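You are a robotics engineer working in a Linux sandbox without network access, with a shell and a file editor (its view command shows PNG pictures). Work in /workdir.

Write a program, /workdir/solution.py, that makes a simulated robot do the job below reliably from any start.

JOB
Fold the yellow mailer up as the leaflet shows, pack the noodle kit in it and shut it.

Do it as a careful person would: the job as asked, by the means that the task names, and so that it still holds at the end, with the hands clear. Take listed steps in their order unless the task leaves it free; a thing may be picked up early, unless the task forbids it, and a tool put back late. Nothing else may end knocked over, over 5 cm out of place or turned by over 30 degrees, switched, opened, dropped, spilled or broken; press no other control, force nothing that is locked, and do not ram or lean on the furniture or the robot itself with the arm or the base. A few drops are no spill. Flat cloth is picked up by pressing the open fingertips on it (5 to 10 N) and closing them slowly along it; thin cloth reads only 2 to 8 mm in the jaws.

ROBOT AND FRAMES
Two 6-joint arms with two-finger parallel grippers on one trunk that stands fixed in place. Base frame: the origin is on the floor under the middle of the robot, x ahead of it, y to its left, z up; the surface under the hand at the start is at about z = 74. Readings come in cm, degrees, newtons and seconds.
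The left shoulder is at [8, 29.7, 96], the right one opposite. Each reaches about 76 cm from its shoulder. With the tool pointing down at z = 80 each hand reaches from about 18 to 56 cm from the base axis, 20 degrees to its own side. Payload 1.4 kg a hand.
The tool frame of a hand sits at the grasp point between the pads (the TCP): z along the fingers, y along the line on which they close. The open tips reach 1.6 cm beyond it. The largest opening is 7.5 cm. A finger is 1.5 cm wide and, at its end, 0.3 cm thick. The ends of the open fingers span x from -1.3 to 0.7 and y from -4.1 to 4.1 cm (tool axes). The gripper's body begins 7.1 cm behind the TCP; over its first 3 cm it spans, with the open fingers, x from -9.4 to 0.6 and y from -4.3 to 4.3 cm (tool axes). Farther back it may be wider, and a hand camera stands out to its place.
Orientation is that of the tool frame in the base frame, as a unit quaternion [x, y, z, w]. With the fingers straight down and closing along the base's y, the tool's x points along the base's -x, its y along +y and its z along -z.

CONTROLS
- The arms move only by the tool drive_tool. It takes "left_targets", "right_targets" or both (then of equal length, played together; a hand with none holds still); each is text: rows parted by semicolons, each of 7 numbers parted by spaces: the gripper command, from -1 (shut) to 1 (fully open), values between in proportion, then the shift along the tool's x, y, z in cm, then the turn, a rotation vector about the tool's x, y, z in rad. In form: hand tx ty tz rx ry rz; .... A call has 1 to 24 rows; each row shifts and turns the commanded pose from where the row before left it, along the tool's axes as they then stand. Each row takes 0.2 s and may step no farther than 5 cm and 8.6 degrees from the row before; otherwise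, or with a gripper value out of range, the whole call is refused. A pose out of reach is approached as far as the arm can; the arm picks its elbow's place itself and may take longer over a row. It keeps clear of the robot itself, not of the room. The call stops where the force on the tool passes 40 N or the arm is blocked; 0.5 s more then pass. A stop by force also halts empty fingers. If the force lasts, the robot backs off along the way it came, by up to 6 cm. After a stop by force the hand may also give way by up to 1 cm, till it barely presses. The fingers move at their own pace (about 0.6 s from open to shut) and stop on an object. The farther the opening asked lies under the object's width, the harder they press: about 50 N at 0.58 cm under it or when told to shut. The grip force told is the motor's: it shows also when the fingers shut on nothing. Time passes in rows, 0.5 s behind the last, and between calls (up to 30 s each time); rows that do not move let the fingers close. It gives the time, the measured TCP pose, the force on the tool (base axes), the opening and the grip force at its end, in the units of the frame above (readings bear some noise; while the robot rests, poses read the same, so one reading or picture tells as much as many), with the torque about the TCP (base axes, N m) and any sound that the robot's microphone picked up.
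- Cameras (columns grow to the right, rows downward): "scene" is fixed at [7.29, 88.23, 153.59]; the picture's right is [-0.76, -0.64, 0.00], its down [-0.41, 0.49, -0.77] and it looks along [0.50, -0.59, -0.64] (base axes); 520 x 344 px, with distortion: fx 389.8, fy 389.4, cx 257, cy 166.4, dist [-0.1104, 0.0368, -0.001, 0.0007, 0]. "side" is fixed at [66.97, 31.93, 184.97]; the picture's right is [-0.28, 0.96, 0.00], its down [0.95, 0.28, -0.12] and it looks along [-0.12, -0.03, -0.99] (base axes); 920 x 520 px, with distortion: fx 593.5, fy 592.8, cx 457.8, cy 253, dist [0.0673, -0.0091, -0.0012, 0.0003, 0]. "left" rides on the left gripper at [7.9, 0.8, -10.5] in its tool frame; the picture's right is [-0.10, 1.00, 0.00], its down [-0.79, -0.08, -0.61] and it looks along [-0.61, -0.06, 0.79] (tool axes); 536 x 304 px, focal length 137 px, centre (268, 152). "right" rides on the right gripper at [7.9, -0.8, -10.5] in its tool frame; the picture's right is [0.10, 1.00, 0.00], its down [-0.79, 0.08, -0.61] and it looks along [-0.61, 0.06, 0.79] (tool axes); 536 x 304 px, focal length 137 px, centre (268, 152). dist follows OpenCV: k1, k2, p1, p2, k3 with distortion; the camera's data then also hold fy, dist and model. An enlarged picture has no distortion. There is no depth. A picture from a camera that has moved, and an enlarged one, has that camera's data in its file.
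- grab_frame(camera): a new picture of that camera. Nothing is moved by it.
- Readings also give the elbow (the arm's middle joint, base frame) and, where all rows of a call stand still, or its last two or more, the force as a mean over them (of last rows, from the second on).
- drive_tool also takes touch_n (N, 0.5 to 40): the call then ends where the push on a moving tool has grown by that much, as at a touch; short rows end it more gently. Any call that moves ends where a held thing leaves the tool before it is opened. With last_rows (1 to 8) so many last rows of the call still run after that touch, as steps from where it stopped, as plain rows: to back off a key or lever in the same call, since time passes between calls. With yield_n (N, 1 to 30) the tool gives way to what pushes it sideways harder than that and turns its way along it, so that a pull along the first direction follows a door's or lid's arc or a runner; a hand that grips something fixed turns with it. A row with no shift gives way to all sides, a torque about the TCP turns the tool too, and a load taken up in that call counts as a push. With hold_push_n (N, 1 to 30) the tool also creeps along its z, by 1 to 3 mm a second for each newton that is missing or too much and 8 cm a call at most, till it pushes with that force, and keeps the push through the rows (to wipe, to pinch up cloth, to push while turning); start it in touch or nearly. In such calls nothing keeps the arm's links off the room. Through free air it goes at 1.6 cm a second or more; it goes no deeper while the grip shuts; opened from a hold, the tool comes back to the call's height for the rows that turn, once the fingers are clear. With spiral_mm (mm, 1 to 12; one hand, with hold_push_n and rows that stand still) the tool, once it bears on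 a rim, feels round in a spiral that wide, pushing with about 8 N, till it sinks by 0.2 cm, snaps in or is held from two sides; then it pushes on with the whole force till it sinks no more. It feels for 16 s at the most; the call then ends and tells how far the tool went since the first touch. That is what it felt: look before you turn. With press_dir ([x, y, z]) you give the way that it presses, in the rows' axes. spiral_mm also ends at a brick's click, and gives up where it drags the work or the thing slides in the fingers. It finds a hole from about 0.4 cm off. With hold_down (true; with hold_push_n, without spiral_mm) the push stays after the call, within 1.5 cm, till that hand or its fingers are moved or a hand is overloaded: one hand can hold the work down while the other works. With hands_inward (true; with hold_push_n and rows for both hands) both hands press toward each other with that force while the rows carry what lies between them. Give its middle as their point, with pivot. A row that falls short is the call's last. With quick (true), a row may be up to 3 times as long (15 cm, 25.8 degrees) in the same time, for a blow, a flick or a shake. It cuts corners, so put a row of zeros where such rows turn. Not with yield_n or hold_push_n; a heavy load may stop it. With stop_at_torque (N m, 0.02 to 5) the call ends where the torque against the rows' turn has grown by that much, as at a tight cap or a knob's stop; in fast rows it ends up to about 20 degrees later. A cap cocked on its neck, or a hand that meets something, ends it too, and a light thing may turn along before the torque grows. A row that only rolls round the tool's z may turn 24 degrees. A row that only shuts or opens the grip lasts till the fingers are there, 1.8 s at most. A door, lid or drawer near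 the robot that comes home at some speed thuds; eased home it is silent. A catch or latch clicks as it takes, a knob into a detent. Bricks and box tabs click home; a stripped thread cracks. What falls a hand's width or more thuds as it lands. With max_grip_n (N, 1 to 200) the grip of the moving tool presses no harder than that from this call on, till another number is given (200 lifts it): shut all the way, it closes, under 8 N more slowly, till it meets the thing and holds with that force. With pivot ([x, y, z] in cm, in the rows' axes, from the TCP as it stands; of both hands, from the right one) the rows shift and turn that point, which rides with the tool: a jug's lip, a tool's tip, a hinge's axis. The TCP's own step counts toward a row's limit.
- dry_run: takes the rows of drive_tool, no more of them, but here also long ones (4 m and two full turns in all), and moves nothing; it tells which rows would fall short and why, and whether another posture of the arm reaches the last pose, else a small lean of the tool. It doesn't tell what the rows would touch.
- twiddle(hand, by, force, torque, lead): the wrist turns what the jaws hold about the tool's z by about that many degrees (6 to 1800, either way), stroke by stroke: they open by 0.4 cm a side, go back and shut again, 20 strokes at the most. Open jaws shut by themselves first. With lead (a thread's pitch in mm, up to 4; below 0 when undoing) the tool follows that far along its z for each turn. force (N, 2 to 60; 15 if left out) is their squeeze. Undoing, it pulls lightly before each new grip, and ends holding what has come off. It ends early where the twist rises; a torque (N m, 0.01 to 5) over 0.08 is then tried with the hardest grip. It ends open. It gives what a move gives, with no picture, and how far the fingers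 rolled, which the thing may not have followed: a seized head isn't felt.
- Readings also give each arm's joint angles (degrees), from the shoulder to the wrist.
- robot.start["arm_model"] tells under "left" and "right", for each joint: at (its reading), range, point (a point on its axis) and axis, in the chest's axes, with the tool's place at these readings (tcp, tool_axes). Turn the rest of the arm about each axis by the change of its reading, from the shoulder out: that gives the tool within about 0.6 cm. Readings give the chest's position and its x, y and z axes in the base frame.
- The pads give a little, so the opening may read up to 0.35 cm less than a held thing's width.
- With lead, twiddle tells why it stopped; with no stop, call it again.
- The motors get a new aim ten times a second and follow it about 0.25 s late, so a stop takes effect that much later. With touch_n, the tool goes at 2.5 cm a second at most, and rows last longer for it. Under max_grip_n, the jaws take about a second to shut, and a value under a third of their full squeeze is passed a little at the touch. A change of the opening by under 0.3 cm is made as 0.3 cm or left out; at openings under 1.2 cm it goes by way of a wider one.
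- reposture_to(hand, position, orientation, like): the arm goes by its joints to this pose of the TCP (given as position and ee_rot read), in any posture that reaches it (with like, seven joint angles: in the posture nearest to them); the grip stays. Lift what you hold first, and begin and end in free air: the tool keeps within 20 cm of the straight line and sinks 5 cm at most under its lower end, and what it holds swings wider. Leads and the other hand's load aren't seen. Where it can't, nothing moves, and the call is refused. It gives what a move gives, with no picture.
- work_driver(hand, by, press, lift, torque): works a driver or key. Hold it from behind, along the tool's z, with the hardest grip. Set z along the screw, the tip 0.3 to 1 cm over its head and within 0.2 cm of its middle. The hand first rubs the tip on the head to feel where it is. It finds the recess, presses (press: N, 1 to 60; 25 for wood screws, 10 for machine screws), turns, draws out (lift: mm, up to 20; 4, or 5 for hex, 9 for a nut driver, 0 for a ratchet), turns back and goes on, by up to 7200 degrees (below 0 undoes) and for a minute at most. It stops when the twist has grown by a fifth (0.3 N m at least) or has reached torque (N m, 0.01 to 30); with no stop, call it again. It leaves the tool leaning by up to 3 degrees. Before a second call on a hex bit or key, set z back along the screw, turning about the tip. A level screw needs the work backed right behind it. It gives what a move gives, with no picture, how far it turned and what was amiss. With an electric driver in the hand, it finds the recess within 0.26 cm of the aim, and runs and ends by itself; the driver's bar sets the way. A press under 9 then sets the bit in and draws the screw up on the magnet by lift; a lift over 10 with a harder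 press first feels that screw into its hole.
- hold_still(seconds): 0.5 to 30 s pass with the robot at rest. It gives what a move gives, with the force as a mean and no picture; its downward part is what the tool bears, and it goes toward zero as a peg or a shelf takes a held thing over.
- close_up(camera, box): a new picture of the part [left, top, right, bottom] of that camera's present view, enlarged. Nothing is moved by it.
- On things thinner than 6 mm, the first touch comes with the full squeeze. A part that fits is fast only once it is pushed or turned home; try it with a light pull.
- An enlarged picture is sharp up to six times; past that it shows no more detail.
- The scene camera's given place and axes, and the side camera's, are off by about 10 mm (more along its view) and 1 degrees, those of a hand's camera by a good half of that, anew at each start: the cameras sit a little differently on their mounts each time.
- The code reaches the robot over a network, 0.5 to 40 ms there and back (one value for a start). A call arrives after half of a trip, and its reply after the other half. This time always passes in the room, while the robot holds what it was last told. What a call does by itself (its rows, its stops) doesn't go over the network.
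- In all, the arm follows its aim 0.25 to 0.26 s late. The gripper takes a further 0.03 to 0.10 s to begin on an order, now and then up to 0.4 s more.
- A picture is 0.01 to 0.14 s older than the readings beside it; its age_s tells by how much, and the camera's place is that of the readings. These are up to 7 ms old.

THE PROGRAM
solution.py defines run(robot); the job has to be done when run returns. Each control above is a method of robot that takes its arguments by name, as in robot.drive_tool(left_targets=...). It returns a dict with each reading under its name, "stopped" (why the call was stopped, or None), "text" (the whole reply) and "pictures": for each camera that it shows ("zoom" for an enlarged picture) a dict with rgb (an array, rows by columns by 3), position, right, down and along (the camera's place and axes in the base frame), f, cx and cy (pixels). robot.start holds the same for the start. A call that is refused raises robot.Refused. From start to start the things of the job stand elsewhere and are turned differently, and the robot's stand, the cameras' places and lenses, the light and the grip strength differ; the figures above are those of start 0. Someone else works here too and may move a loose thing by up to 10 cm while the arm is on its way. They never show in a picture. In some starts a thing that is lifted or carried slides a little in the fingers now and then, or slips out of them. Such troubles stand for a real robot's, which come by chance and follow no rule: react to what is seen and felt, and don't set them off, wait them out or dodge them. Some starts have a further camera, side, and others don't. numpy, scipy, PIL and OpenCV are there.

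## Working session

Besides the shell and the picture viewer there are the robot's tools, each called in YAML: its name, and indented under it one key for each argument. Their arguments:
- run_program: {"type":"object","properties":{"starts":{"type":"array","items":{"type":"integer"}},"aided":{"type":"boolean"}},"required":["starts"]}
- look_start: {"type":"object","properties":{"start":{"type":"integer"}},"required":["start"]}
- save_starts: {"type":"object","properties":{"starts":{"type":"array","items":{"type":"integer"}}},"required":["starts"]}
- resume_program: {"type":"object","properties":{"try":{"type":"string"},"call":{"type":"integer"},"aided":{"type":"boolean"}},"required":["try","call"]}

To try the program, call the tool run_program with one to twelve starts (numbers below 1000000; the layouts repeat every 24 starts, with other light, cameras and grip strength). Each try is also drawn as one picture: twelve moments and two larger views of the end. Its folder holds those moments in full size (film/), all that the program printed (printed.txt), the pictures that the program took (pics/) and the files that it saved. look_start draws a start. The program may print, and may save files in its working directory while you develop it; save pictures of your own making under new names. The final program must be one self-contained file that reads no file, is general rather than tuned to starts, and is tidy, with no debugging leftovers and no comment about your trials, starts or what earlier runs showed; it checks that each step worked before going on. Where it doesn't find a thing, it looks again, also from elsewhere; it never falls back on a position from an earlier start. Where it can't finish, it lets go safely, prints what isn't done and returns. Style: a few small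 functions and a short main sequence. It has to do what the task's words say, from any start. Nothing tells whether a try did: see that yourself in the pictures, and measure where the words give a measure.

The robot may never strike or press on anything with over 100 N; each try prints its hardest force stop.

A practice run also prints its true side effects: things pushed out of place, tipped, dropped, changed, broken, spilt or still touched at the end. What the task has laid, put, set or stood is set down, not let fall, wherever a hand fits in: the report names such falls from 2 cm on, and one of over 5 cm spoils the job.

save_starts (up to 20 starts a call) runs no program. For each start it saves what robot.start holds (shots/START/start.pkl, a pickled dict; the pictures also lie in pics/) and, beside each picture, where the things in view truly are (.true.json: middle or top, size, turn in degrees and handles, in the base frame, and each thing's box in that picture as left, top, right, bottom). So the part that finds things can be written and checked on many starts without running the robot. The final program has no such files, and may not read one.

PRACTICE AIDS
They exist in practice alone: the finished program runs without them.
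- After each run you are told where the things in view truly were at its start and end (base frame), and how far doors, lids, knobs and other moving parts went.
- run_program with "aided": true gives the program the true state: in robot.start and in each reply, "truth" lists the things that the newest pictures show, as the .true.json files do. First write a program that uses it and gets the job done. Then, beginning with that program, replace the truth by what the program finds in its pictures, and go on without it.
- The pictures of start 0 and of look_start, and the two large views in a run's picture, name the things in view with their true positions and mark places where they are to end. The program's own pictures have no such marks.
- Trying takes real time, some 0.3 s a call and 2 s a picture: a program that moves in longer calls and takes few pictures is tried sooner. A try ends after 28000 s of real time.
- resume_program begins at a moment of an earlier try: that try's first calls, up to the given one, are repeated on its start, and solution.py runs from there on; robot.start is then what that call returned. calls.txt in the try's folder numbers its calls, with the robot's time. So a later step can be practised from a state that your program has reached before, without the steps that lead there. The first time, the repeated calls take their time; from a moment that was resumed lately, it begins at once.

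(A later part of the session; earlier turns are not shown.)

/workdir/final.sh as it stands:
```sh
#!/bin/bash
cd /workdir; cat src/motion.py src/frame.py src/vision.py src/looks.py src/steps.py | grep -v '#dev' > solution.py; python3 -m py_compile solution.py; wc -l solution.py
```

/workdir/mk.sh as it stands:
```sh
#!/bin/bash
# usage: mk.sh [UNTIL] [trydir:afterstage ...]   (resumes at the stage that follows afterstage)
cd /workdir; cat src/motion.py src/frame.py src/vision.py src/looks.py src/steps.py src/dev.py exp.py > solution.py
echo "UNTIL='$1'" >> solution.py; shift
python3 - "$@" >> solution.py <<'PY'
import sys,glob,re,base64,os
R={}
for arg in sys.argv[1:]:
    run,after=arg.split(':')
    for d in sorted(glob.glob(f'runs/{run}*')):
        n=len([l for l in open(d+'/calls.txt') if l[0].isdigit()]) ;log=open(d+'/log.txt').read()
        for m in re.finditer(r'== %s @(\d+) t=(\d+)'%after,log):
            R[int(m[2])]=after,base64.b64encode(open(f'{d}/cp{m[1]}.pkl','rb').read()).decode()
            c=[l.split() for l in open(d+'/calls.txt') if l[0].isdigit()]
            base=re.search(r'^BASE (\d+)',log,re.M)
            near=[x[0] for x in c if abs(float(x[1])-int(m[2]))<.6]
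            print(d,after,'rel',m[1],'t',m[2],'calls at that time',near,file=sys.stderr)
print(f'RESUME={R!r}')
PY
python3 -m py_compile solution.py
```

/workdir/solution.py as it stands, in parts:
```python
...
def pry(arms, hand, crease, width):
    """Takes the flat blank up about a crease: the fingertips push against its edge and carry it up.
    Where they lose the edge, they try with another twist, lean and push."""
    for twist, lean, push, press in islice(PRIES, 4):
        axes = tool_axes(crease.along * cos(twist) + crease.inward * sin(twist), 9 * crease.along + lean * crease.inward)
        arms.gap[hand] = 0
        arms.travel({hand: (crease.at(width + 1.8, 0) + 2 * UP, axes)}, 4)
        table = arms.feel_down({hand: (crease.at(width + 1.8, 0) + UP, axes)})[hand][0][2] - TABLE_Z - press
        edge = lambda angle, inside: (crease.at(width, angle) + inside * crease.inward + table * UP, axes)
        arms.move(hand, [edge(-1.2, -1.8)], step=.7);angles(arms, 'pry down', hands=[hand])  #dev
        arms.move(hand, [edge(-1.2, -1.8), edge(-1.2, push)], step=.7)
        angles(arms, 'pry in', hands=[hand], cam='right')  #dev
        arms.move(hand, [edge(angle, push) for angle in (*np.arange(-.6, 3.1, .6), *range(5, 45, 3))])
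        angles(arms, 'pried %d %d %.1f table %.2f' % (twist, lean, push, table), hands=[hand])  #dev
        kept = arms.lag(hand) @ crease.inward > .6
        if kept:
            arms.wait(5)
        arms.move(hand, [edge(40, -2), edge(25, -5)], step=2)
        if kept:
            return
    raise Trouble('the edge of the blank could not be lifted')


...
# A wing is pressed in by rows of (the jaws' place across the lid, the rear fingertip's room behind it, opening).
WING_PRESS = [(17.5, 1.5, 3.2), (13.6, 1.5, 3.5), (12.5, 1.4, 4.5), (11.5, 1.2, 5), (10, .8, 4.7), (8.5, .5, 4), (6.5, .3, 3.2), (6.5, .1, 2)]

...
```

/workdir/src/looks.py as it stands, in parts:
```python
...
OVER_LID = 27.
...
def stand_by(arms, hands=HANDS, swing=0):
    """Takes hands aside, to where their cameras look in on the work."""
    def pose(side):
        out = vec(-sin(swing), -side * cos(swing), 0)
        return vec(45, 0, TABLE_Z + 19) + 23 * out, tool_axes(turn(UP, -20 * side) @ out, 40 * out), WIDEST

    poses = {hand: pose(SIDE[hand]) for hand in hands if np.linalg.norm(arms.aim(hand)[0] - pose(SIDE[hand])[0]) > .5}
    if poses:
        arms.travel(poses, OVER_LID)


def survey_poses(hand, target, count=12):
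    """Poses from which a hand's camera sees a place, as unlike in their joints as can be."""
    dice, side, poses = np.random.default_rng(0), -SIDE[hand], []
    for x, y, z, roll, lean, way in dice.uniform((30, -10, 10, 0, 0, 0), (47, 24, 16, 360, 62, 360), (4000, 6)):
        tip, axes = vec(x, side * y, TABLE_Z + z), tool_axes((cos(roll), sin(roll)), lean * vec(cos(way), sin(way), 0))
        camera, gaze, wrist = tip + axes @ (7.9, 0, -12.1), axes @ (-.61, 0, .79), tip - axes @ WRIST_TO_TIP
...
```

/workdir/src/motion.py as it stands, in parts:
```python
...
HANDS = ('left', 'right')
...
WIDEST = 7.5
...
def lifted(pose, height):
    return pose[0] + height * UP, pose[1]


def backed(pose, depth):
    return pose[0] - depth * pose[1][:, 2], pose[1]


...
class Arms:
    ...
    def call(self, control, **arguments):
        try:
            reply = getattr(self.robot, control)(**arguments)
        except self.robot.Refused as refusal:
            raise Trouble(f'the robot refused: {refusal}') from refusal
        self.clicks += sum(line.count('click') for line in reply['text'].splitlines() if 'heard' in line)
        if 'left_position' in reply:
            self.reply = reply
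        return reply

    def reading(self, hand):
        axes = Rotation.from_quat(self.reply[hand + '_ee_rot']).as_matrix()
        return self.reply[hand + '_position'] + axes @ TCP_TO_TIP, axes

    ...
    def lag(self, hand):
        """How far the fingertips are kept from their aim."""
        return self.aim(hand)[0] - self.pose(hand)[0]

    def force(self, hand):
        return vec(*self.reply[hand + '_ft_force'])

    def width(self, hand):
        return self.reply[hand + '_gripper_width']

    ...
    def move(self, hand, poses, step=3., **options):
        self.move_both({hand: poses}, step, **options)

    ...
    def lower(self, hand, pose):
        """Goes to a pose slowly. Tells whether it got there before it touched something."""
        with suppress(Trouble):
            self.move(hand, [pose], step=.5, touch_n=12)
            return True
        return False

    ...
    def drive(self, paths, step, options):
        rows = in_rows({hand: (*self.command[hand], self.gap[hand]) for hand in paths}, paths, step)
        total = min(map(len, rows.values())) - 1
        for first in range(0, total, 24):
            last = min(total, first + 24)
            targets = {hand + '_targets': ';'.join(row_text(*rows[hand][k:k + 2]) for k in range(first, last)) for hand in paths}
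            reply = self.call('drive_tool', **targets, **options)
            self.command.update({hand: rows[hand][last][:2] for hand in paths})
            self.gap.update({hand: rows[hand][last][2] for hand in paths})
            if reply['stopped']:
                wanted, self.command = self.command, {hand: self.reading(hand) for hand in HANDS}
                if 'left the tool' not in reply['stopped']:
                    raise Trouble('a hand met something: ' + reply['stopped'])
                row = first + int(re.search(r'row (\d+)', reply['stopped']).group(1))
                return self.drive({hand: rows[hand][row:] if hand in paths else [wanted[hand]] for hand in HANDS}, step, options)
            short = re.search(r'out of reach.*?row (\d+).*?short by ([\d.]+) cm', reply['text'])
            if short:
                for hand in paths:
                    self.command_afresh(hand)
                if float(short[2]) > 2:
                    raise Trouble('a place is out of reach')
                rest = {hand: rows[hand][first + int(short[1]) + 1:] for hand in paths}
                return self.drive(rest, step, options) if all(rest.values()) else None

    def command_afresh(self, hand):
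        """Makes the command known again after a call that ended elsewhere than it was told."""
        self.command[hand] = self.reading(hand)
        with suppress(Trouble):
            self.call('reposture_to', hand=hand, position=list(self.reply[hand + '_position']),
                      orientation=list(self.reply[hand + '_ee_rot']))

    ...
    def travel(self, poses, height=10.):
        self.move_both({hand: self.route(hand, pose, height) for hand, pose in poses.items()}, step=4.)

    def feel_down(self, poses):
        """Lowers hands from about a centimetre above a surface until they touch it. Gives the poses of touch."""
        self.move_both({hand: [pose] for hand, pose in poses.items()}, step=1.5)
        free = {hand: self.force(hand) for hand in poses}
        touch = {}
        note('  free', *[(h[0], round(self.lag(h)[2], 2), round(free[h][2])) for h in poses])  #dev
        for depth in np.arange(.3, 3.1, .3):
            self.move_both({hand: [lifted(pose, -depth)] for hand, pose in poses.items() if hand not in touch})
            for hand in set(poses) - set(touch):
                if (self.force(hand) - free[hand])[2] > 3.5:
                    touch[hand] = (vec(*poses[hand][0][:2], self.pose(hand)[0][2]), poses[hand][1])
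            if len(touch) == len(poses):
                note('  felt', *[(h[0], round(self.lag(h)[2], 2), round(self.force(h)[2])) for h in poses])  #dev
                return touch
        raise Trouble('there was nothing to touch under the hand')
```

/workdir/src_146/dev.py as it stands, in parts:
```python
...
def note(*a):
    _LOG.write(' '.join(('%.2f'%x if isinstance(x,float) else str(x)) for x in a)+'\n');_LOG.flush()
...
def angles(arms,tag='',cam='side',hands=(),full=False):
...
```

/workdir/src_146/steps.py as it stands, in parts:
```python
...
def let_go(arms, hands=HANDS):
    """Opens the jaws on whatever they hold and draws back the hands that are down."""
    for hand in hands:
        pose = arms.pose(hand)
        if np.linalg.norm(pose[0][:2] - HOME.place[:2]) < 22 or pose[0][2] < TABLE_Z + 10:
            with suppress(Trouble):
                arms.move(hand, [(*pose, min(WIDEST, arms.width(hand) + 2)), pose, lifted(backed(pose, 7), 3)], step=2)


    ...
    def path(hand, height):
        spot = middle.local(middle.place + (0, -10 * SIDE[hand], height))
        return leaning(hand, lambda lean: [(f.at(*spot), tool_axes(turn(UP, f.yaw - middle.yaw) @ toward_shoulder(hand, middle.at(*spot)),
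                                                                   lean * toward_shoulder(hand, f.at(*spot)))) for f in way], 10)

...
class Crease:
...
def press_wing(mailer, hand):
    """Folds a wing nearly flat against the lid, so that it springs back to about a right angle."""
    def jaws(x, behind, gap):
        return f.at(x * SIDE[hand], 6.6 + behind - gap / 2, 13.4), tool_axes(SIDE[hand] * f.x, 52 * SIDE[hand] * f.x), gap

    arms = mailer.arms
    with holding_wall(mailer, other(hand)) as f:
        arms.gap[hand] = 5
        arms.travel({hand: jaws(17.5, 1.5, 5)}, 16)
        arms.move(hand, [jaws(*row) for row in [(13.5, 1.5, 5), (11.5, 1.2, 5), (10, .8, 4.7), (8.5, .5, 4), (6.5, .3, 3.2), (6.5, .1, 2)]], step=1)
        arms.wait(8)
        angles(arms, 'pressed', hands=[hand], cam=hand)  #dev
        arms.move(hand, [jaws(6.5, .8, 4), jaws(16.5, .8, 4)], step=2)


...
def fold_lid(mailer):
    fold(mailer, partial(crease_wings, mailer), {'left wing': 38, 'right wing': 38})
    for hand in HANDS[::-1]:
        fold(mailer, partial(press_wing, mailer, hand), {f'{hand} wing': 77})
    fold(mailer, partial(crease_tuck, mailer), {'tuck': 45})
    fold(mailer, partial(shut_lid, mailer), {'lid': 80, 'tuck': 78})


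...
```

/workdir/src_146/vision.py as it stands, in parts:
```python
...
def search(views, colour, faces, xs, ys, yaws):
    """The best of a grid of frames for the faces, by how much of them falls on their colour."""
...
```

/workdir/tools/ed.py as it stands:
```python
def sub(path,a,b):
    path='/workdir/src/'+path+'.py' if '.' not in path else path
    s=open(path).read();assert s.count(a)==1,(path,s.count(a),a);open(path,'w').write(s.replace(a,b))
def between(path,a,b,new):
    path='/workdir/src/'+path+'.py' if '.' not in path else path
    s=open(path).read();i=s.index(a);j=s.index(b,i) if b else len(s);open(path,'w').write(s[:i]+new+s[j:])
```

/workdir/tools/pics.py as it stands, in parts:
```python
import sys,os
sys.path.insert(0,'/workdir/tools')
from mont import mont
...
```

```bash
cd /workdir; cat > /tmp/e.py <<'EOF'
import sys;sys.path.insert(0,'/workdir/tools')
from ed import *
sub('steps',"(11.5, 1.2, 5), (10, .8, 4.7), (8.5, .5, 4), (6.5, .3, 3.2), (6.5, .1, 2)]","(11.5, 1.6, 5.4), (10, 1.6, 5.5), (8.5, 1.4, 4.9), (6.5, .5, 3.4), (6.5, .1, 2)]")
sub('steps',"(13.6, 1.5, 3.5), (12.5, 1.4, 4.5)","(13.6, 1.5, 3.5), (12.5, 1.5, 4.6)")
sub('steps',"[jaws(6.5, .8, 4), jaws(16.5, .8, 4)]","[jaws(6.5, 1.2, 4.4), jaws(16.5, 1.2, 4.4)]")
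sub('steps',"{f'{hand} wing': 77}","{f'{hand} wing': 66}")
sub('steps',"[(*pose, min(WIDEST, arms.width(hand) + 2)), pose, lifted(backed(pose, 7), 3)]","[(*pose, min(WIDEST, 2 * arms.width(hand) + 2)), pose, pose, pose, lifted(backed(pose, 7), 3)]")
sub('motion','''        with suppress(Trouble):
            self.call('reposture_to', hand=hand, position=list(self.reply[hand + '_position']),
                      orientation=list(self.reply[hand + '_ee_rot']))
''','''        with suppress(Trouble):
            self.call('reposture_to', hand=hand, position=list(self.reply[hand + '_position']),
                      orientation=list(self.reply[hand + '_ee_rot']), like=list(self.reply[hand + '_joint angles']))
''')
sub('motion','''        if 'left_position' in reply:
            self.reply = reply
''','''        if 'left_position' in reply:
            self.reply = reply
            if reply['stopped']:
                self.command = {hand: self.reading(hand) for hand in HANDS}
''')
sub('motion','''            reply = self.call('drive_tool', **targets, **options)
            self.command.update({hand: rows[hand][last][:2] for hand in paths})
            self.gap.update({hand: rows[hand][last][2] for hand in paths})
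            if reply['stopped']:
                wanted, self.command = self.command, {hand: self.reading(hand) for hand in HANDS}
''','''            wanted = {**self.command, **{hand: rows[hand][last][:2] for hand in paths}}
            reply = self.call('drive_tool', **targets, **options)
            self.gap.update({hand: rows[hand][last][2] for hand in paths})
            if reply['stopped']:
''')
sub('motion','''            short = re.search(''','''            self.command = wanted
            short = re.search(''')
sub('looks','''        arms.travel(poses, OVER_LID)


def survey''','''        arms.travel(poses, OVER_LID)
    for hand in poses:
        if np.linalg.norm(arms.lag(hand)) > .6:
            note('  afresh', hand, arms.lag(hand))  #dev
            arms.command_afresh(hand)


def survey''')
sub('motion',"        note('  free', *[(h[0], round(self.lag(h)[2], 2), round(free[h][2])) for h in poses])  #dev\n","")
sub('motion',"                note('  felt', *[(h[0], round(self.lag(h)[2], 2), round(self.force(h)[2])) for h in poses])  #dev\n","")
sub('steps',"        arms.move(hand, [edge(-1.2, -1.8)], step=.7);angles(arms, 'pry down', hands=[hand])  #dev\n","")
sub('steps',"        angles(arms, 'pry in', hands=[hand], cam='right')  #dev\n","")
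EOF
python3 /tmp/e.py && ./mk.sh none && sed -n '/def drive/,/def route/p' src/motion.py
```

```text
    def drive(self, paths, step, options):
        rows = in_rows({hand: (*self.command[hand], self.gap[hand]) for hand in paths}, paths, step)
        total = min(map(len, rows.values())) - 1
        for first in range(0, total, 24):
            last = min(total, first + 24)
            targets = {hand + '_targets': ';'.join(row_text(*rows[hand][k:k + 2]) for k in range(first, last)) for hand in paths}
            wanted = {**self.command, **{hand: rows[hand][last][:2] for hand in paths}}
            reply = self.call('drive_tool', **targets, **options)
            self.gap.update({hand: rows[hand][last][2] for hand in paths})
            if reply['stopped']:
                if 'left the tool' not in reply['stopped']:
                    raise Trouble('a hand met something: ' + reply['stopped'])
                row = first + int(re.search(r'row (\d+)', reply['stopped']).group(1))
                return self.drive({hand: rows[hand][row:] if hand in paths else [wanted[hand]] for hand in HANDS}, step, options)
            self.command = wanted
            short = re.search(r'out of reach.*?row (\d+).*?short by ([\d.]+) cm', reply['text'])
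            if short:
                for hand in paths:
                    self.command_afresh(hand)
                if float(short[2]) > 2:
                    raise Trouble('a place is out of reach')
                rest = {hand: rows[hand][first + int(short[1]) + 1:] for hand in paths}
                return self.drive(rest, step, options) if all(rest.values()) else None

    def command_afresh(self, hand):
        """Makes the command known again after a call that ended elsewhere than it was told."""
        self.command[hand] = self.reading(hand)
        with suppress(Trouble):
            self.call('reposture_to', hand=hand, position=list(self.reply[hand + '_position']),
                      orientation=list(self.reply[hand + '_ee_rot']), like=list(self.reply[hand + '_joint angles']))

    def route(self, hand, pose, height):
```

```bash
cd /workdir; cat > /tmp/e.py <<'EOF'
import sys;sys.path.insert(0,'/workdir/tools')
from ed import *
sub('motion','''                row = first + int(re.search(r'row (\\d+)', reply['stopped']).group(1))
''','''                row = re.search(r'row (\\d+)', reply['stopped'])
                row = first + int(row[1]) if row else last
''')
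EOF
python3 /tmp/e.py && ./final.sh && grep -nE 'note\(|angles\(|#dev|VERBOSE|compare|true_kit' solution.py; python3 -m pyflakes solution.py 2>&1 | head
```

```text
1347 solution.py
python3.13: No module named pyflakes
```

run_program:
  starts: [20,21,22,23,38,40,41,42,48,49,51,52]

```text
start 20: the program ran to its end; ended at 1116 s after 527 calls; force stops 0; side effects: none; picture: runs/148_start20/film.png
truly, at the start (base frame, cm): yellow mailer middle [44.3, 9.9, 74.1], turned -27.0 degrees; noodle kit middle [41.8, -23.4, 75.9], turned -87.0 degrees; yellow mailer inside top [44.5, 10.2, 74.2], turned -27.0 degrees; yellow mailer left outer wall middle [32.1, 16.1, 74.1], turned to -0.0 degrees (shut 90.0, open 0.0); yellow mailer left wall top middle [29.1, 17.6, 74.1], turned to -0.0 degrees (shut 90.0, open 0.0); yellow mailer left inner wall middle [26.2, 19.0, 74.1], turned to -0.0 degrees (shut 90.0, open 0.0); yellow mailer left front ear middle [28.2, 7.4, 74.1], turned to -0.0 degrees (shut 90.0, open 0.0); yellow mailer left back ear middle [36.8, 24.4, 74.1], turned to 0.0 degrees (shut 90.0, open 0.0); yellow mailer front wall middle [40.0, 1.2, 74.1], turned to 0.0 degrees (shut 90.0, open 0.0); yellow mailer back wall middle [48.7, 18.5, 74.1], turned to -0.0 degrees (shut 90.0, open 0.0); yellow mailer left lid wing middle [42.3, 32.8, 74.1], turned to 0.0 degrees (shut 90.0, open 0.0); yellow mailer lid middle [53.0, 27.1, 74.1], turned to 0.0 degrees (shut 90.0, open 0.0); yellow mailer right outer wall middle [56.6, 3.7, 74.1], turned to 0.0 degrees (shut 90.0, open 0.0); yellow mailer right front ear middle [51.9, -4.6, 74.1], turned to -0.0 degrees (shut 90.0, open 0.0); yellow mailer right back ear middle [60.5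, 12.4, 74.1], turned to 0.0 degrees (shut 90.0, open 0.0); yellow mailer right wall top middle [59.5, 2.2, 74.1], turned to 0.0 degrees (shut 90.0, open 0.0)
truly, at the end (base frame, cm): yellow mailer middle [42.5, 0.2, 74.1], turned -93.0 degrees; noodle kit middle [42.2, 0.3, 76.1], turned -91.0 degrees; yellow mailer inside top [42.9, 0.2, 74.2], turned -93.0 degrees; yellow mailer left wall top middle [42.9, 10.6, 80.3], turned to 93.0 degrees (shut 90.0, open 0.0); yellow mailer right wall top middle [42.0, -10.1, 80.3], turned to 87.0 degrees (shut 90.0, open 0.0); yellow mailer left outer wall middle [42.9, 10.8, 77.2], turned to 89.6 degrees (shut 90.0, open 0.0); yellow mailer left lid wing middle [42.8, 10.0, 77.7], turned to 89.0 degrees (shut 90.0, open 0.0); yellow mailer left inner wall middle [42.9, 10.3, 77.2], turned to 86.4 degrees (shut 90.0, open 0.0); yellow mailer right outer wall middle [42.0, -10.3, 77.2], turned to 89.6 degrees (shut 90.0, open 0.0); yellow mailer right back ear middle [45.6, -10.3, 77.0], turned to 89.6 degrees (shut 90.0, open 0.0); yellow mailer left back ear middle [46.6, 10.4, 77.0], turned to 89.6 degrees (shut 90.0, open 0.0); yellow mailer right lid wing middle [42.0, -9.5, 77.7], turned to 89.1 degrees (shut 90.0, open 0.0); yellow mailer right inner wall middle [42.0, -9.8, 77.3], turned to 92.3 degrees (shut 90.0, open 0.0); yellow mailer left front ear middle [39.3, 10.8, 77.1], turned to 89.6 degrees (shut 90.0, open 0.0); yellow mailer right front ear middle [38.4, -9.9, 77.1], turned to 89.6 degrees (shut 90.0, open 0.0); yellow mailer lid middle [42.6, 0.2, 80.1], turned to 91.5 degrees (shut 90.0, open 0.0)
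truly, parts that move: yellow mailer left outer wall turns from 90 (shut) to 0 (open) degrees: -0 at the start, -0 to 90.4 on the way, 89.6 at the end; yellow mailer left wall top turns from 90 (shut) to 0 (open) degrees: -0 at the start, -0.1 to 103.7 on the way, 93 at the end; yellow mailer left inner wall turns from 90 (shut) to 0 (open) degrees: -0 at the start, -0 to 105.5 on the way, 86.4 at the end; yellow mailer left front ear turns from 90 (shut) to 0 (open) degrees: -0 at the start, -14.2 to 152.1 on the way, 89.6 at the end; yellow mailer left back ear turns from 90 (shut) to 0 (open) degrees: 0 at the start, -25.1 to 154.9 on the way, 89.6 at the end; yellow mailer front wall turns from 90 (shut) to 0 (open) degrees: 0 at the start, 0 to 145 on the way, 89.4 at the end; yellow mailer back wall turns from 90 (shut) to 0 (open) degrees: -0 at the start, -0 to 148.2 on the way, 90.3 at the end; yellow mailer left lid wing turns from 90 (shut) to 0 (open) degrees: 0 at the start, -17.2 to 138.8 on the way, 89 at the end
The noodle kit is packed and the mailer is shut.

start 21: the program ran to its end; ended at 1114 s after 532 calls; force stops 0; side effects: none; picture: runs/148_start21/film.png
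truly, at the start (base frame, cm): yellow mailer middle [44.4, -7.2, 74.1], turned -38.0 degrees; noodle kit middle [38.6, -31.6, 75.9], turned 46.0 degrees; yellow mailer inside top [44.7, -6.9, 74.2], turned -38.0 degrees; yellow mailer left inner wall middle [28.4, 5.2, 74.1], turned to 0.0 degrees (shut 90.0, open 0.0); yellow mailer left wall top middle [31.0, 3.2, 74.1], turned to 0.0 degrees (shut 90.0, open 0.0); yellow mailer left outer wall middle [33.6, 1.1, 74.1], turned to 0.0 degrees (shut 90.0, open 0.0); yellow mailer left front ear middle [28.0, -6.6, 74.1], turned to -0.0 degrees (shut 90.0, open 0.0); yellow mailer left back ear middle [39.8, 8.5, 74.1], turned to 0.0 degrees (shut 90.0, open 0.0); yellow mailer left lid wing middle [46.8, 15.6, 74.1], turned to 0.0 degrees (shut 90.0, open 0.0); yellow mailer front wall middle [38.5, -14.9, 74.1], turned to 0.0 degrees (shut 90.0, open 0.0); yellow mailer back wall middle [50.4, 0.4, 74.1], turned to -0.0 degrees (shut 90.0, open 0.0); yellow mailer right front ear middle [49.1, -22.9, 74.1], turned to -0.0 degrees (shut 90.0, open 0.0); yellow mailer lid middle [56.2, 8.0, 74.1], turned to 0.0 degrees (shut 90.0, open 0.0); yellow mailer right outer wall middle [55.2, -15.6, 74.1], turned to 0.0 degrees (shut 90.0, open 0.0); yellow mailer right wall top middle [57.9, -17.7, 74.1], turned to 0.0 degrees (shut 90.0, open 0.0); yellow mailer tuck flap middle [61.9, 15.3, 74.1], turned to -0.0 degrees (shut 90.0, open 0.0)
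truly, at the end (base frame, cm): yellow mailer middle [43.2, 0.1, 74.1], turned -91.0 degrees; noodle kit middle [42.7, 0.3, 76.1], turned 89.0 degrees; yellow mailer inside top [43.6, 0.1, 74.2], turned -91.0 degrees; yellow mailer right wall top middle [42.9, -10.2, 80.3], turned to 87.1 degrees (shut 90.0, open 0.0); yellow mailer left wall top middle [43.5, 10.5, 80.3], turned to 87.3 degrees (shut 90.0, open 0.0); yellow mailer right outer wall middle [42.9, -10.5, 77.2], turned to 89.6 degrees (shut 90.0, open 0.0); yellow mailer right lid wing middle [42.9, -9.6, 77.7], turned to 89.1 degrees (shut 90.0, open 0.0); yellow mailer right back ear middle [46.6, -10.3, 77.0], turned to 89.6 degrees (shut 90.0, open 0.0); yellow mailer right inner wall middle [42.9, -9.9, 77.3], turned to 92.2 degrees (shut 90.0, open 0.0); yellow mailer left outer wall middle [43.5, 10.7, 77.2], turned to 89.6 degrees (shut 90.0, open 0.0); yellow mailer left lid wing middle [43.3, 9.9, 77.7], turned to 89.8 degrees (shut 90.0, open 0.0); yellow mailer left inner wall middle [43.4, 10.2, 77.3], turned to 92.0 degrees (shut 90.0, open 0.0); yellow mailer left back ear middle [47.1, 10.4, 77.0], turned to 89.6 degrees (shut 90.0, open 0.0); yellow mailer right front ear middle [39.3, -10.1, 77.1], turned to 89.6 degrees (shut 90.0, open 0.0); yellow mailer left front ear middle [39.8, 10.6, 77.1], turned to 89.6 degrees (shut 90.0, open 0.0); yellow mailer lid middle [43.3, 0.1, 80.1], turned to 91.5 degrees (shut 90.0, open 0.0)
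truly, parts that move: yellow mailer left inner wall turns from 90 (shut) to 0 (open) degrees: 0 at the start, -0.1 to 106.1 on the way, 92 at the end; yellow mailer left wall top turns from 90 (shut) to 0 (open) degrees: 0 at the start, -0.1 to 103.5 on the way, 87.3 at the end; yellow mailer left outer wall turns from 90 (shut) to 0 (open) degrees: 0 at the start, 0 to 90.4 on the way, 89.6 at the end; yellow mailer left front ear turns from 90 (shut) to 0 (open) degrees: -0 at the start, -11.5 to 151.5 on the way, 89.6 at the end; yellow mailer left back ear turns from 90 (shut) to 0 (open) degrees: 0 at the start, -25.8 to 155.2 on the way, 89.6 at the end; yellow mailer left lid wing turns from 90 (shut) to 0 (open) degrees: 0 at the start, -17.3 to 151.6 on the way, 89.8 at the end; yellow mailer front wall turns from 90 (shut) to 0 (open) degrees: 0 at the start, 0 to 143.6 on the way, 89.4 at the end; yellow mailer back wall turns from 90 (shut) to 0 (open) degrees: -0 at the start, -0 to 148.5 on the way, 90.3 at the end
The noodle kit is packed and the mailer is shut.

start 22: the program ran to its end; ended at 1184 s after 586 calls; force stops 0; side effects: none; picture: runs/148_start22/film.png
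truly, at the start (base frame, cm): yellow mailer middle [35.2, 12.1, 74.1], turned -93.0 degrees; noodle kit middle [42.1, -12.8, 76.0], turned 96.0 degrees; yellow mailer inside top [35.6, 12.1, 74.2], turned -93.0 degrees; yellow mailer front wall middle [25.5, 12.6, 74.1], turned to 0.0 degrees (shut 90.0, open 0.0); yellow mailer left front ear middle [26.3, 25.9, 74.1], turned to 0.0 degrees (shut 90.0, open 0.0); yellow mailer left outer wall middle [35.8, 25.8, 74.1], turned to 0.0 degrees (shut 90.0, open 0.0); yellow mailer left wall top middle [36.0, 29.1, 74.1], turned to 0.0 degrees (shut 90.0, open 0.0); yellow mailer left inner wall middle [36.2, 32.4, 74.1], turned to 0.0 degrees (shut 90.0, open 0.0); yellow mailer back wall middle [44.9, 11.7, 74.1], turned to 0.0 degrees (shut 90.0, open 0.0); yellow mailer left back ear middle [45.4, 24.9, 74.1], turned to 0.0 degrees (shut 90.0, open 0.0); yellow mailer right front ear middle [25.0, -0.7, 74.1], turned to -0.0 degrees (shut 90.0, open 0.0); yellow mailer right outer wall middle [34.5, -1.6, 74.1], turned to 0.0 degrees (shut 90.0, open 0.0); yellow mailer right wall top middle [34.4, -4.9, 74.1], turned to -0.0 degrees (shut 90.0, open 0.0); yellow mailer right back ear middle [44.1, -1.6, 74.1], turned to -0.0 degrees (shut 90.0, open 0.0); yellow mailer right inner wall middle [34.2, -8.2, 74.1], turned to -0.0 degrees (shut 90.0, open 0.0); yellow mailer lid middle [54.5, 11.2, 74.1], turned to 0.0 degrees (shut 90.0, open 0.0)
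truly, at the end (base frame, cm): yellow mailer middle [39.8, 1.1, 74.1], turned -90.0 degrees; noodle kit middle [39.8, 1.0, 76.1], turned 92.0 degrees; yellow mailer inside top [40.2, 1.1, 74.2], turned -90.0 degrees; yellow mailer left lid wing middle [42.3, 11.2, 86.3], turned to 82.1 degrees (shut 90.0, open 0.0); yellow mailer right lid wing middle [42.5, -8.9, 86.3], turned to 82.2 degrees (shut 90.0, open 0.0); yellow mailer left wall top middle [39.7, 11.5, 80.3], turned to 88.6 degrees (shut 90.0, open 0.0); yellow mailer right wall top middle [39.9, -9.2, 80.3], turned to 88.3 degrees (shut 90.0, open 0.0); yellow mailer left back ear middle [43.3, 11.5, 77.0], turned to 89.6 degrees (shut 90.0, open 0.0); yellow mailer left outer wall middle [39.7, 11.7, 77.2], turned to 89.6 degrees (shut 90.0, open 0.0); yellow mailer left inner wall middle [39.7, 11.3, 77.3], turned to 91.7 degrees (shut 90.0, open 0.0); yellow mailer left front ear middle [36.1, 11.5, 77.0], turned to 89.6 degrees (shut 90.0, open 0.0); yellow mailer right back ear middle [43.4, -9.2, 77.0], turned to 89.6 degrees (shut 90.0, open 0.0); yellow mailer tuck flap middle [40.4, 1.1, 92.8], turned to 77.3 degrees (shut 90.0, open 0.0); yellow mailer right outer wall middle [39.9, -9.5, 77.2], turned to 89.6 degrees (shut 90.0, open 0.0); yellow mailer right inner wall middle [39.9, -9.0, 77.3], turned to 92.0 degrees (shut 90.0, open 0.0); yellow mailer lid middle [44.7, 1.2, 86.6], turned to 12.6 degrees (shut 90.0, open 0.0)
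truly, parts that move: yellow mailer front wall turns from 90 (shut) to 0 (open) degrees: 0 at the start, 0 to 137.9 on the way, 90.4 at the end; yellow mailer left front ear turns from 90 (shut) to 0 (open) degrees: 0 at the start, -1.4 to 150.8 on the way, 89.6 at the end; yellow mailer left outer wall turns from 90 (shut) to 0 (open) degrees: 0 at the start, 0 to 90.4 on the way, 89.6 at the end; yellow mailer left wall top turns from 90 (shut) to 0 (open) degrees: 0 at the start, 0 to 103.2 on the way, 88.6 at the end; yellow mailer left inner wall turns from 90 (shut) to 0 (open) degrees: 0 at the start, 0 to 105.9 on the way, 91.7 at the end; yellow mailer back wall turns from 90 (shut) to 0 (open) degrees: 0 at the start, 0 to 147.5 on the way, 91.2 at the end; yellow mailer left back ear turns from 90 (shut) to 0 (open) degrees: 0 at the start, -22.9 to 152 on the way, 89.6 at the end; yellow mailer right front ear turns from 90 (shut) to 0 (open) degrees: -0 at the start, -1.4 to 151.6 on the way, 89.6 at the end
The job is not finished; not folded: lid, tuck.

start 23: the program ran to its end; ended at 1278 s after 629 calls; force stops 0; side effects: none; picture: runs/148_start23/film.png
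truly, at the start (base frame, cm): yellow mailer middle [46.8, 17.3, 74.1], turned -137.0 degrees; noodle kit middle [58.9, -24.4, 75.9], turned -83.0 degrees; yellow mailer inside top [47.0, 17.0, 74.2], turned -137.0 degrees; yellow mailer front wall middle [40.1, 24.3, 74.1], turned to 0.0 degrees (shut 90.0, open 0.0); yellow mailer right front ear middle [30.5, 15.1, 74.1], turned to -0.0 degrees (shut 90.0, open 0.0); yellow mailer left front ear middle [49.9, 33.4, 74.1], turned to -0.0 degrees (shut 90.0, open 0.0); yellow mailer right outer wall middle [36.8, 7.9, 74.1], turned to 0.0 degrees (shut 90.0, open 0.0); yellow mailer right wall top middle [34.4, 5.6, 74.1], turned to 0.0 degrees (shut 90.0, open 0.0); yellow mailer left outer wall middle [56.7, 26.7, 74.1], turned to 0.0 degrees (shut 90.0, open 0.0); yellow mailer right inner wall middle [32.0, 3.3, 74.1], turned to 0.0 degrees (shut 90.0, open 0.0); yellow mailer back wall middle [53.4, 10.2, 74.1], turned to -0.0 degrees (shut 90.0, open 0.0); yellow mailer left wall top middle [59.1, 29.0, 74.1], turned to 0.0 degrees (shut 90.0, open 0.0); yellow mailer right back ear middle [43.7, 1.2, 74.1], turned to 0.0 degrees (shut 90.0, open 0.0); yellow mailer left inner wall middle [61.5, 31.2, 74.1], turned to 0.0 degrees (shut 90.0, open 0.0); yellow mailer left back ear middle [63.0, 19.5, 74.1], turned to 0.0 degrees (shut 90.0, open 0.0); yellow mailer lid middle [60.0, 3.3, 74.1], turned to 0.0 degrees (shut 90.0, open 0.0)
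truly, at the end (base frame, cm): yellow mailer middle [44.0, 0.0, 74.1], turned -91.0 degrees; noodle kit middle [43.2, -0.1, 76.1], turned 88.0 degrees; yellow mailer inside top [44.4, 0.0, 74.2], turned -91.0 degrees; yellow mailer left wall top middle [44.2, 10.4, 80.3], turned to 87.2 degrees (shut 90.0, open 0.0); yellow mailer right wall top middle [43.9, -10.4, 80.3], turned to 87.3 degrees (shut 90.0, open 0.0); yellow mailer left outer wall middle [44.2, 10.6, 77.2], turned to 89.6 degrees (shut 90.0, open 0.0); yellow mailer left lid wing middle [44.1, 9.8, 77.7], turned to 89.1 degrees (shut 90.0, open 0.0); yellow mailer left inner wall middle [44.2, 10.1, 77.3], turned to 92.1 degrees (shut 90.0, open 0.0); yellow mailer right outer wall middle [43.9, -10.6, 77.2], turned to 89.6 degrees (shut 90.0, open 0.0); yellow mailer left back ear middle [47.8, 10.3, 77.0], turned to 89.6 degrees (shut 90.0, open 0.0); yellow mailer right lid wing middle [43.8, -9.7, 77.7], turned to 90.1 degrees (shut 90.0, open 0.0); yellow mailer right inner wall middle [43.9, -10.1, 77.3], turned to 92.0 degrees (shut 90.0, open 0.0); yellow mailer right back ear middle [47.5, -10.4, 77.0], turned to 89.6 degrees (shut 90.0, open 0.0); yellow mailer right front ear middle [40.2, -10.3, 77.1], turned to 89.6 degrees (shut 90.0, open 0.0); yellow mailer lid middle [44.1, 0.0, 80.1], turned to 91.5 degrees (shut 90.0, open 0.0); yellow mailer back wall middle [50.6, -0.1, 77.2], turned to 90.3 degrees (shut 90.0, open 0.0)
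truly, parts that move: yellow mailer front wall turns from 90 (shut) to 0 (open) degrees: 0 at the start, 0 to 144 on the way, 89.4 at the end; yellow mailer right front ear turns from 90 (shut) to 0 (open) degrees: -0 at the start, -12.3 to 152.4 on the way, 89.6 at the end; yellow mailer left front ear turns from 90 (shut) to 0 (open) degrees: -0 at the start, -12.3 to 152.5 on the way, 89.6 at the end; yellow mailer right outer wall turns from 90 (shut) to 0 (open) degrees: 0 at the start, 0 to 90.4 on the way, 89.6 at the end; yellow mailer right wall top turns from 90 (shut) to 0 (open) degrees: 0 at the start, -0.1 to 103.4 on the way, 87.3 at the end; yellow mailer left outer wall turns from 90 (shut) to 0 (open) degrees: 0 at the start, 0 to 90.4 on the way, 89.6 at the end; yellow mailer right inner wall turns from 90 (shut) to 0 (open) degrees: 0 at the start, -0.2 to 109.5 on the way, 92 at the end; yellow mailer back wall turns from 90 (shut) to 0 (open) degrees: -0 at the start, -0 to 147.2 on the way, 90.3 at the end
The noodle kit is packed and the mailer is shut.

start 38: the program ran to its end; ended at 1389 s after 706 calls; force stops 0; side effects: none; picture: runs/148_start38/film.png
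truly, at the start (base frame, cm): yellow mailer middle [46.1, 30.4, 74.1], turned -142.0 degrees; noodle kit middle [44.3, -13.4, 75.9], turned -52.0 degrees; yellow mailer inside top [46.4, 30.1, 74.2], turned -142.0 degrees; yellow mailer right front ear middle [29.8, 29.8, 74.1], turned to -0.0 degrees (shut 90.0, open 0.0); yellow mailer right wall top middle [32.6, 20.0, 74.1], turned to 0.0 degrees (shut 90.0, open 0.0); yellow mailer right outer wall middle [35.3, 22.0, 74.1], turned to 0.0 degrees (shut 90.0, open 0.0); yellow mailer right inner wall middle [30.0, 18.0, 74.1], turned to 0.0 degrees (shut 90.0, open 0.0); yellow mailer front wall middle [40.2, 38.1, 74.1], turned to 0.0 degrees (shut 90.0, open 0.0); yellow mailer right back ear middle [41.4, 14.7, 74.1], turned to 0.0 degrees (shut 90.0, open 0.0); yellow mailer right lid wing middle [48.5, 7.6, 74.1], turned to 0.0 degrees (shut 90.0, open 0.0); yellow mailer back wall middle [52.1, 22.7, 74.1], turned to -0.0 degrees (shut 90.0, open 0.0); yellow mailer left front ear middle [50.8, 46.1, 74.1], turned to -0.0 degrees (shut 90.0, open 0.0); yellow mailer left outer wall middle [57.0, 38.8, 74.1], turned to 0.0 degrees (shut 90.0, open 0.0); yellow mailer lid middle [57.9, 15.2, 74.1], turned to 0.0 degrees (shut 90.0, open 0.0); yellow mailer left wall top middle [59.6, 40.8, 74.1], turned to 0.0 degrees (shut 90.0, open 0.0); yellow mailer tuck flap middle [63.6, 7.8, 74.1], turned to -0.0 degrees (shut 90.0, open 0.0)
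truly, at the end (base frame, cm): yellow mailer middle [38.3, 0.2, 74.1], turned -95.0 degrees; noodle kit middle [38.0, -0.1, 76.1], turned 87.0 degrees; yellow mailer left lid wing middle [41.8, 10.3, 86.3], turned to 77.0 degrees (shut 90.0, open 0.0); yellow mailer right lid wing middle [40.2, -9.7, 86.3], turned to 90.6 degrees (shut 90.0, open 0.0); yellow mailer left wall top middle [39.1, 10.6, 80.3], turned to 96.8 degrees (shut 90.0, open 0.0); yellow mailer right wall top middle [37.5, -10.1, 80.3], turned to 88.0 degrees (shut 90.0, open 0.0); yellow mailer left back ear middle [42.7, 10.3, 77.0], turned to 89.6 degrees (shut 90.0, open 0.0); yellow mailer left outer wall middle [39.1, 10.8, 77.2], turned to 89.6 degrees (shut 90.0, open 0.0); yellow mailer left inner wall middle [39.1, 10.3, 77.2], turned to 83.3 degrees (shut 90.0, open 0.0); yellow mailer right back ear middle [41.0, -10.4, 77.0], turned to 89.6 degrees (shut 90.0, open 0.0); yellow mailer left front ear middle [35.5, 10.8, 77.0], turned to 89.6 degrees (shut 90.0, open 0.0); yellow mailer right outer wall middle [37.4, -10.3, 77.2], turned to 89.6 degrees (shut 90.0, open 0.0); yellow mailer right inner wall middle [37.5, -9.8, 77.3], turned to 91.3 degrees (shut 90.0, open 0.0); yellow mailer tuck flap middle [39.1, 0.2, 92.7], turned to 81.1 degrees (shut 90.0, open 0.0); yellow mailer lid middle [43.3, -0.2, 86.6], turned to 11.7 degrees (shut 90.0, open 0.0); yellow mailer right front ear middle [33.9, -9.8, 77.0], turned to 89.6 degrees (shut 90.0, open 0.0)
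truly, parts that move: yellow mailer right front ear turns from 90 (shut) to 0 (open) degrees: -0 at the start, -10.7 to 151.6 on the way, 89.6 at the end; yellow mailer right wall top turns from 90 (shut) to 0 (open) degrees: 0 at the start, -0.1 to 103.5 on the way, 88 at the end; yellow mailer right outer wall turns from 90 (shut) to 0 (open) degrees: 0 at the start, 0 to 90.4 on the way, 89.6 at the end; yellow mailer right inner wall turns from 90 (shut) to 0 (open) degrees: 0 at the start, -0.1 to 103 on the way, 91.3 at the end; yellow mailer front wall turns from 90 (shut) to 0 (open) degrees: 0 at the start, 0 to 143.2 on the way, 90.3 at the end; yellow mailer right back ear turns from 90 (shut) to 0 (open) degrees: 0 at the start, -23.1 to 157.1 on the way, 89.6 at the end; yellow mailer right lid wing turns from 90 (shut) to 0 (open) degrees: 0 at the start, -17 to 153.2 on the way, 90.6 at the end; yellow mailer back wall turns from 90 (shut) to 0 (open) degrees: -0 at the start, -0 to 147.5 on the way, 91.2 at the end
The job is not finished; not folded: lid, tuck.

start 40: the program ran to its end; ended at 1095 s after 527 calls; force stops 0; side effects: none; picture: runs/148_start40/film.png
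truly, at the start (base frame, cm): yellow mailer middle [40.9, 16.6, 74.1], turned -71.0 degrees; noodle kit middle [43.7, -33.7, 75.9], turned 136.0 degrees; yellow mailer inside top [41.3, 16.8, 74.2], turned -71.0 degrees; yellow mailer front wall middle [31.8, 13.4, 74.1], turned to 0.0 degrees (shut 90.0, open 0.0); yellow mailer left front ear middle [27.5, 26.0, 74.1], turned to -0.0 degrees (shut 90.0, open 0.0); yellow mailer left outer wall middle [36.4, 29.5, 74.1], turned to 0.0 degrees (shut 90.0, open 0.0); yellow mailer right front ear middle [36.4, 0.9, 74.1], turned to -0.0 degrees (shut 90.0, open 0.0); yellow mailer left wall top middle [35.3, 32.7, 74.1], turned to 0.0 degrees (shut 90.0, open 0.0); yellow mailer left inner wall middle [34.2, 35.8, 74.1], turned to 0.0 degrees (shut 90.0, open 0.0); yellow mailer right outer wall middle [45.5, 3.7, 74.1], turned to 0.0 degrees (shut 90.0, open 0.0); yellow mailer back wall middle [50.1, 19.8, 74.1], turned to -0.0 degrees (shut 90.0, open 0.0); yellow mailer left back ear middle [45.5, 32.3, 74.1], turned to 0.0 degrees (shut 90.0, open 0.0); yellow mailer right wall top middle [46.6, 0.6, 74.1], turned to 0.0 degrees (shut 90.0, open 0.0); yellow mailer right inner wall middle [47.7, -2.5, 74.1], turned to 0.0 degrees (shut 90.0, open 0.0); yellow mailer right back ear middle [54.4, 7.2, 74.1], turned to 0.0 degrees (shut 90.0, open 0.0); yellow mailer lid middle [59.1, 23.0, 74.1], turned to 0.0 degrees (shut 90.0, open 0.0)
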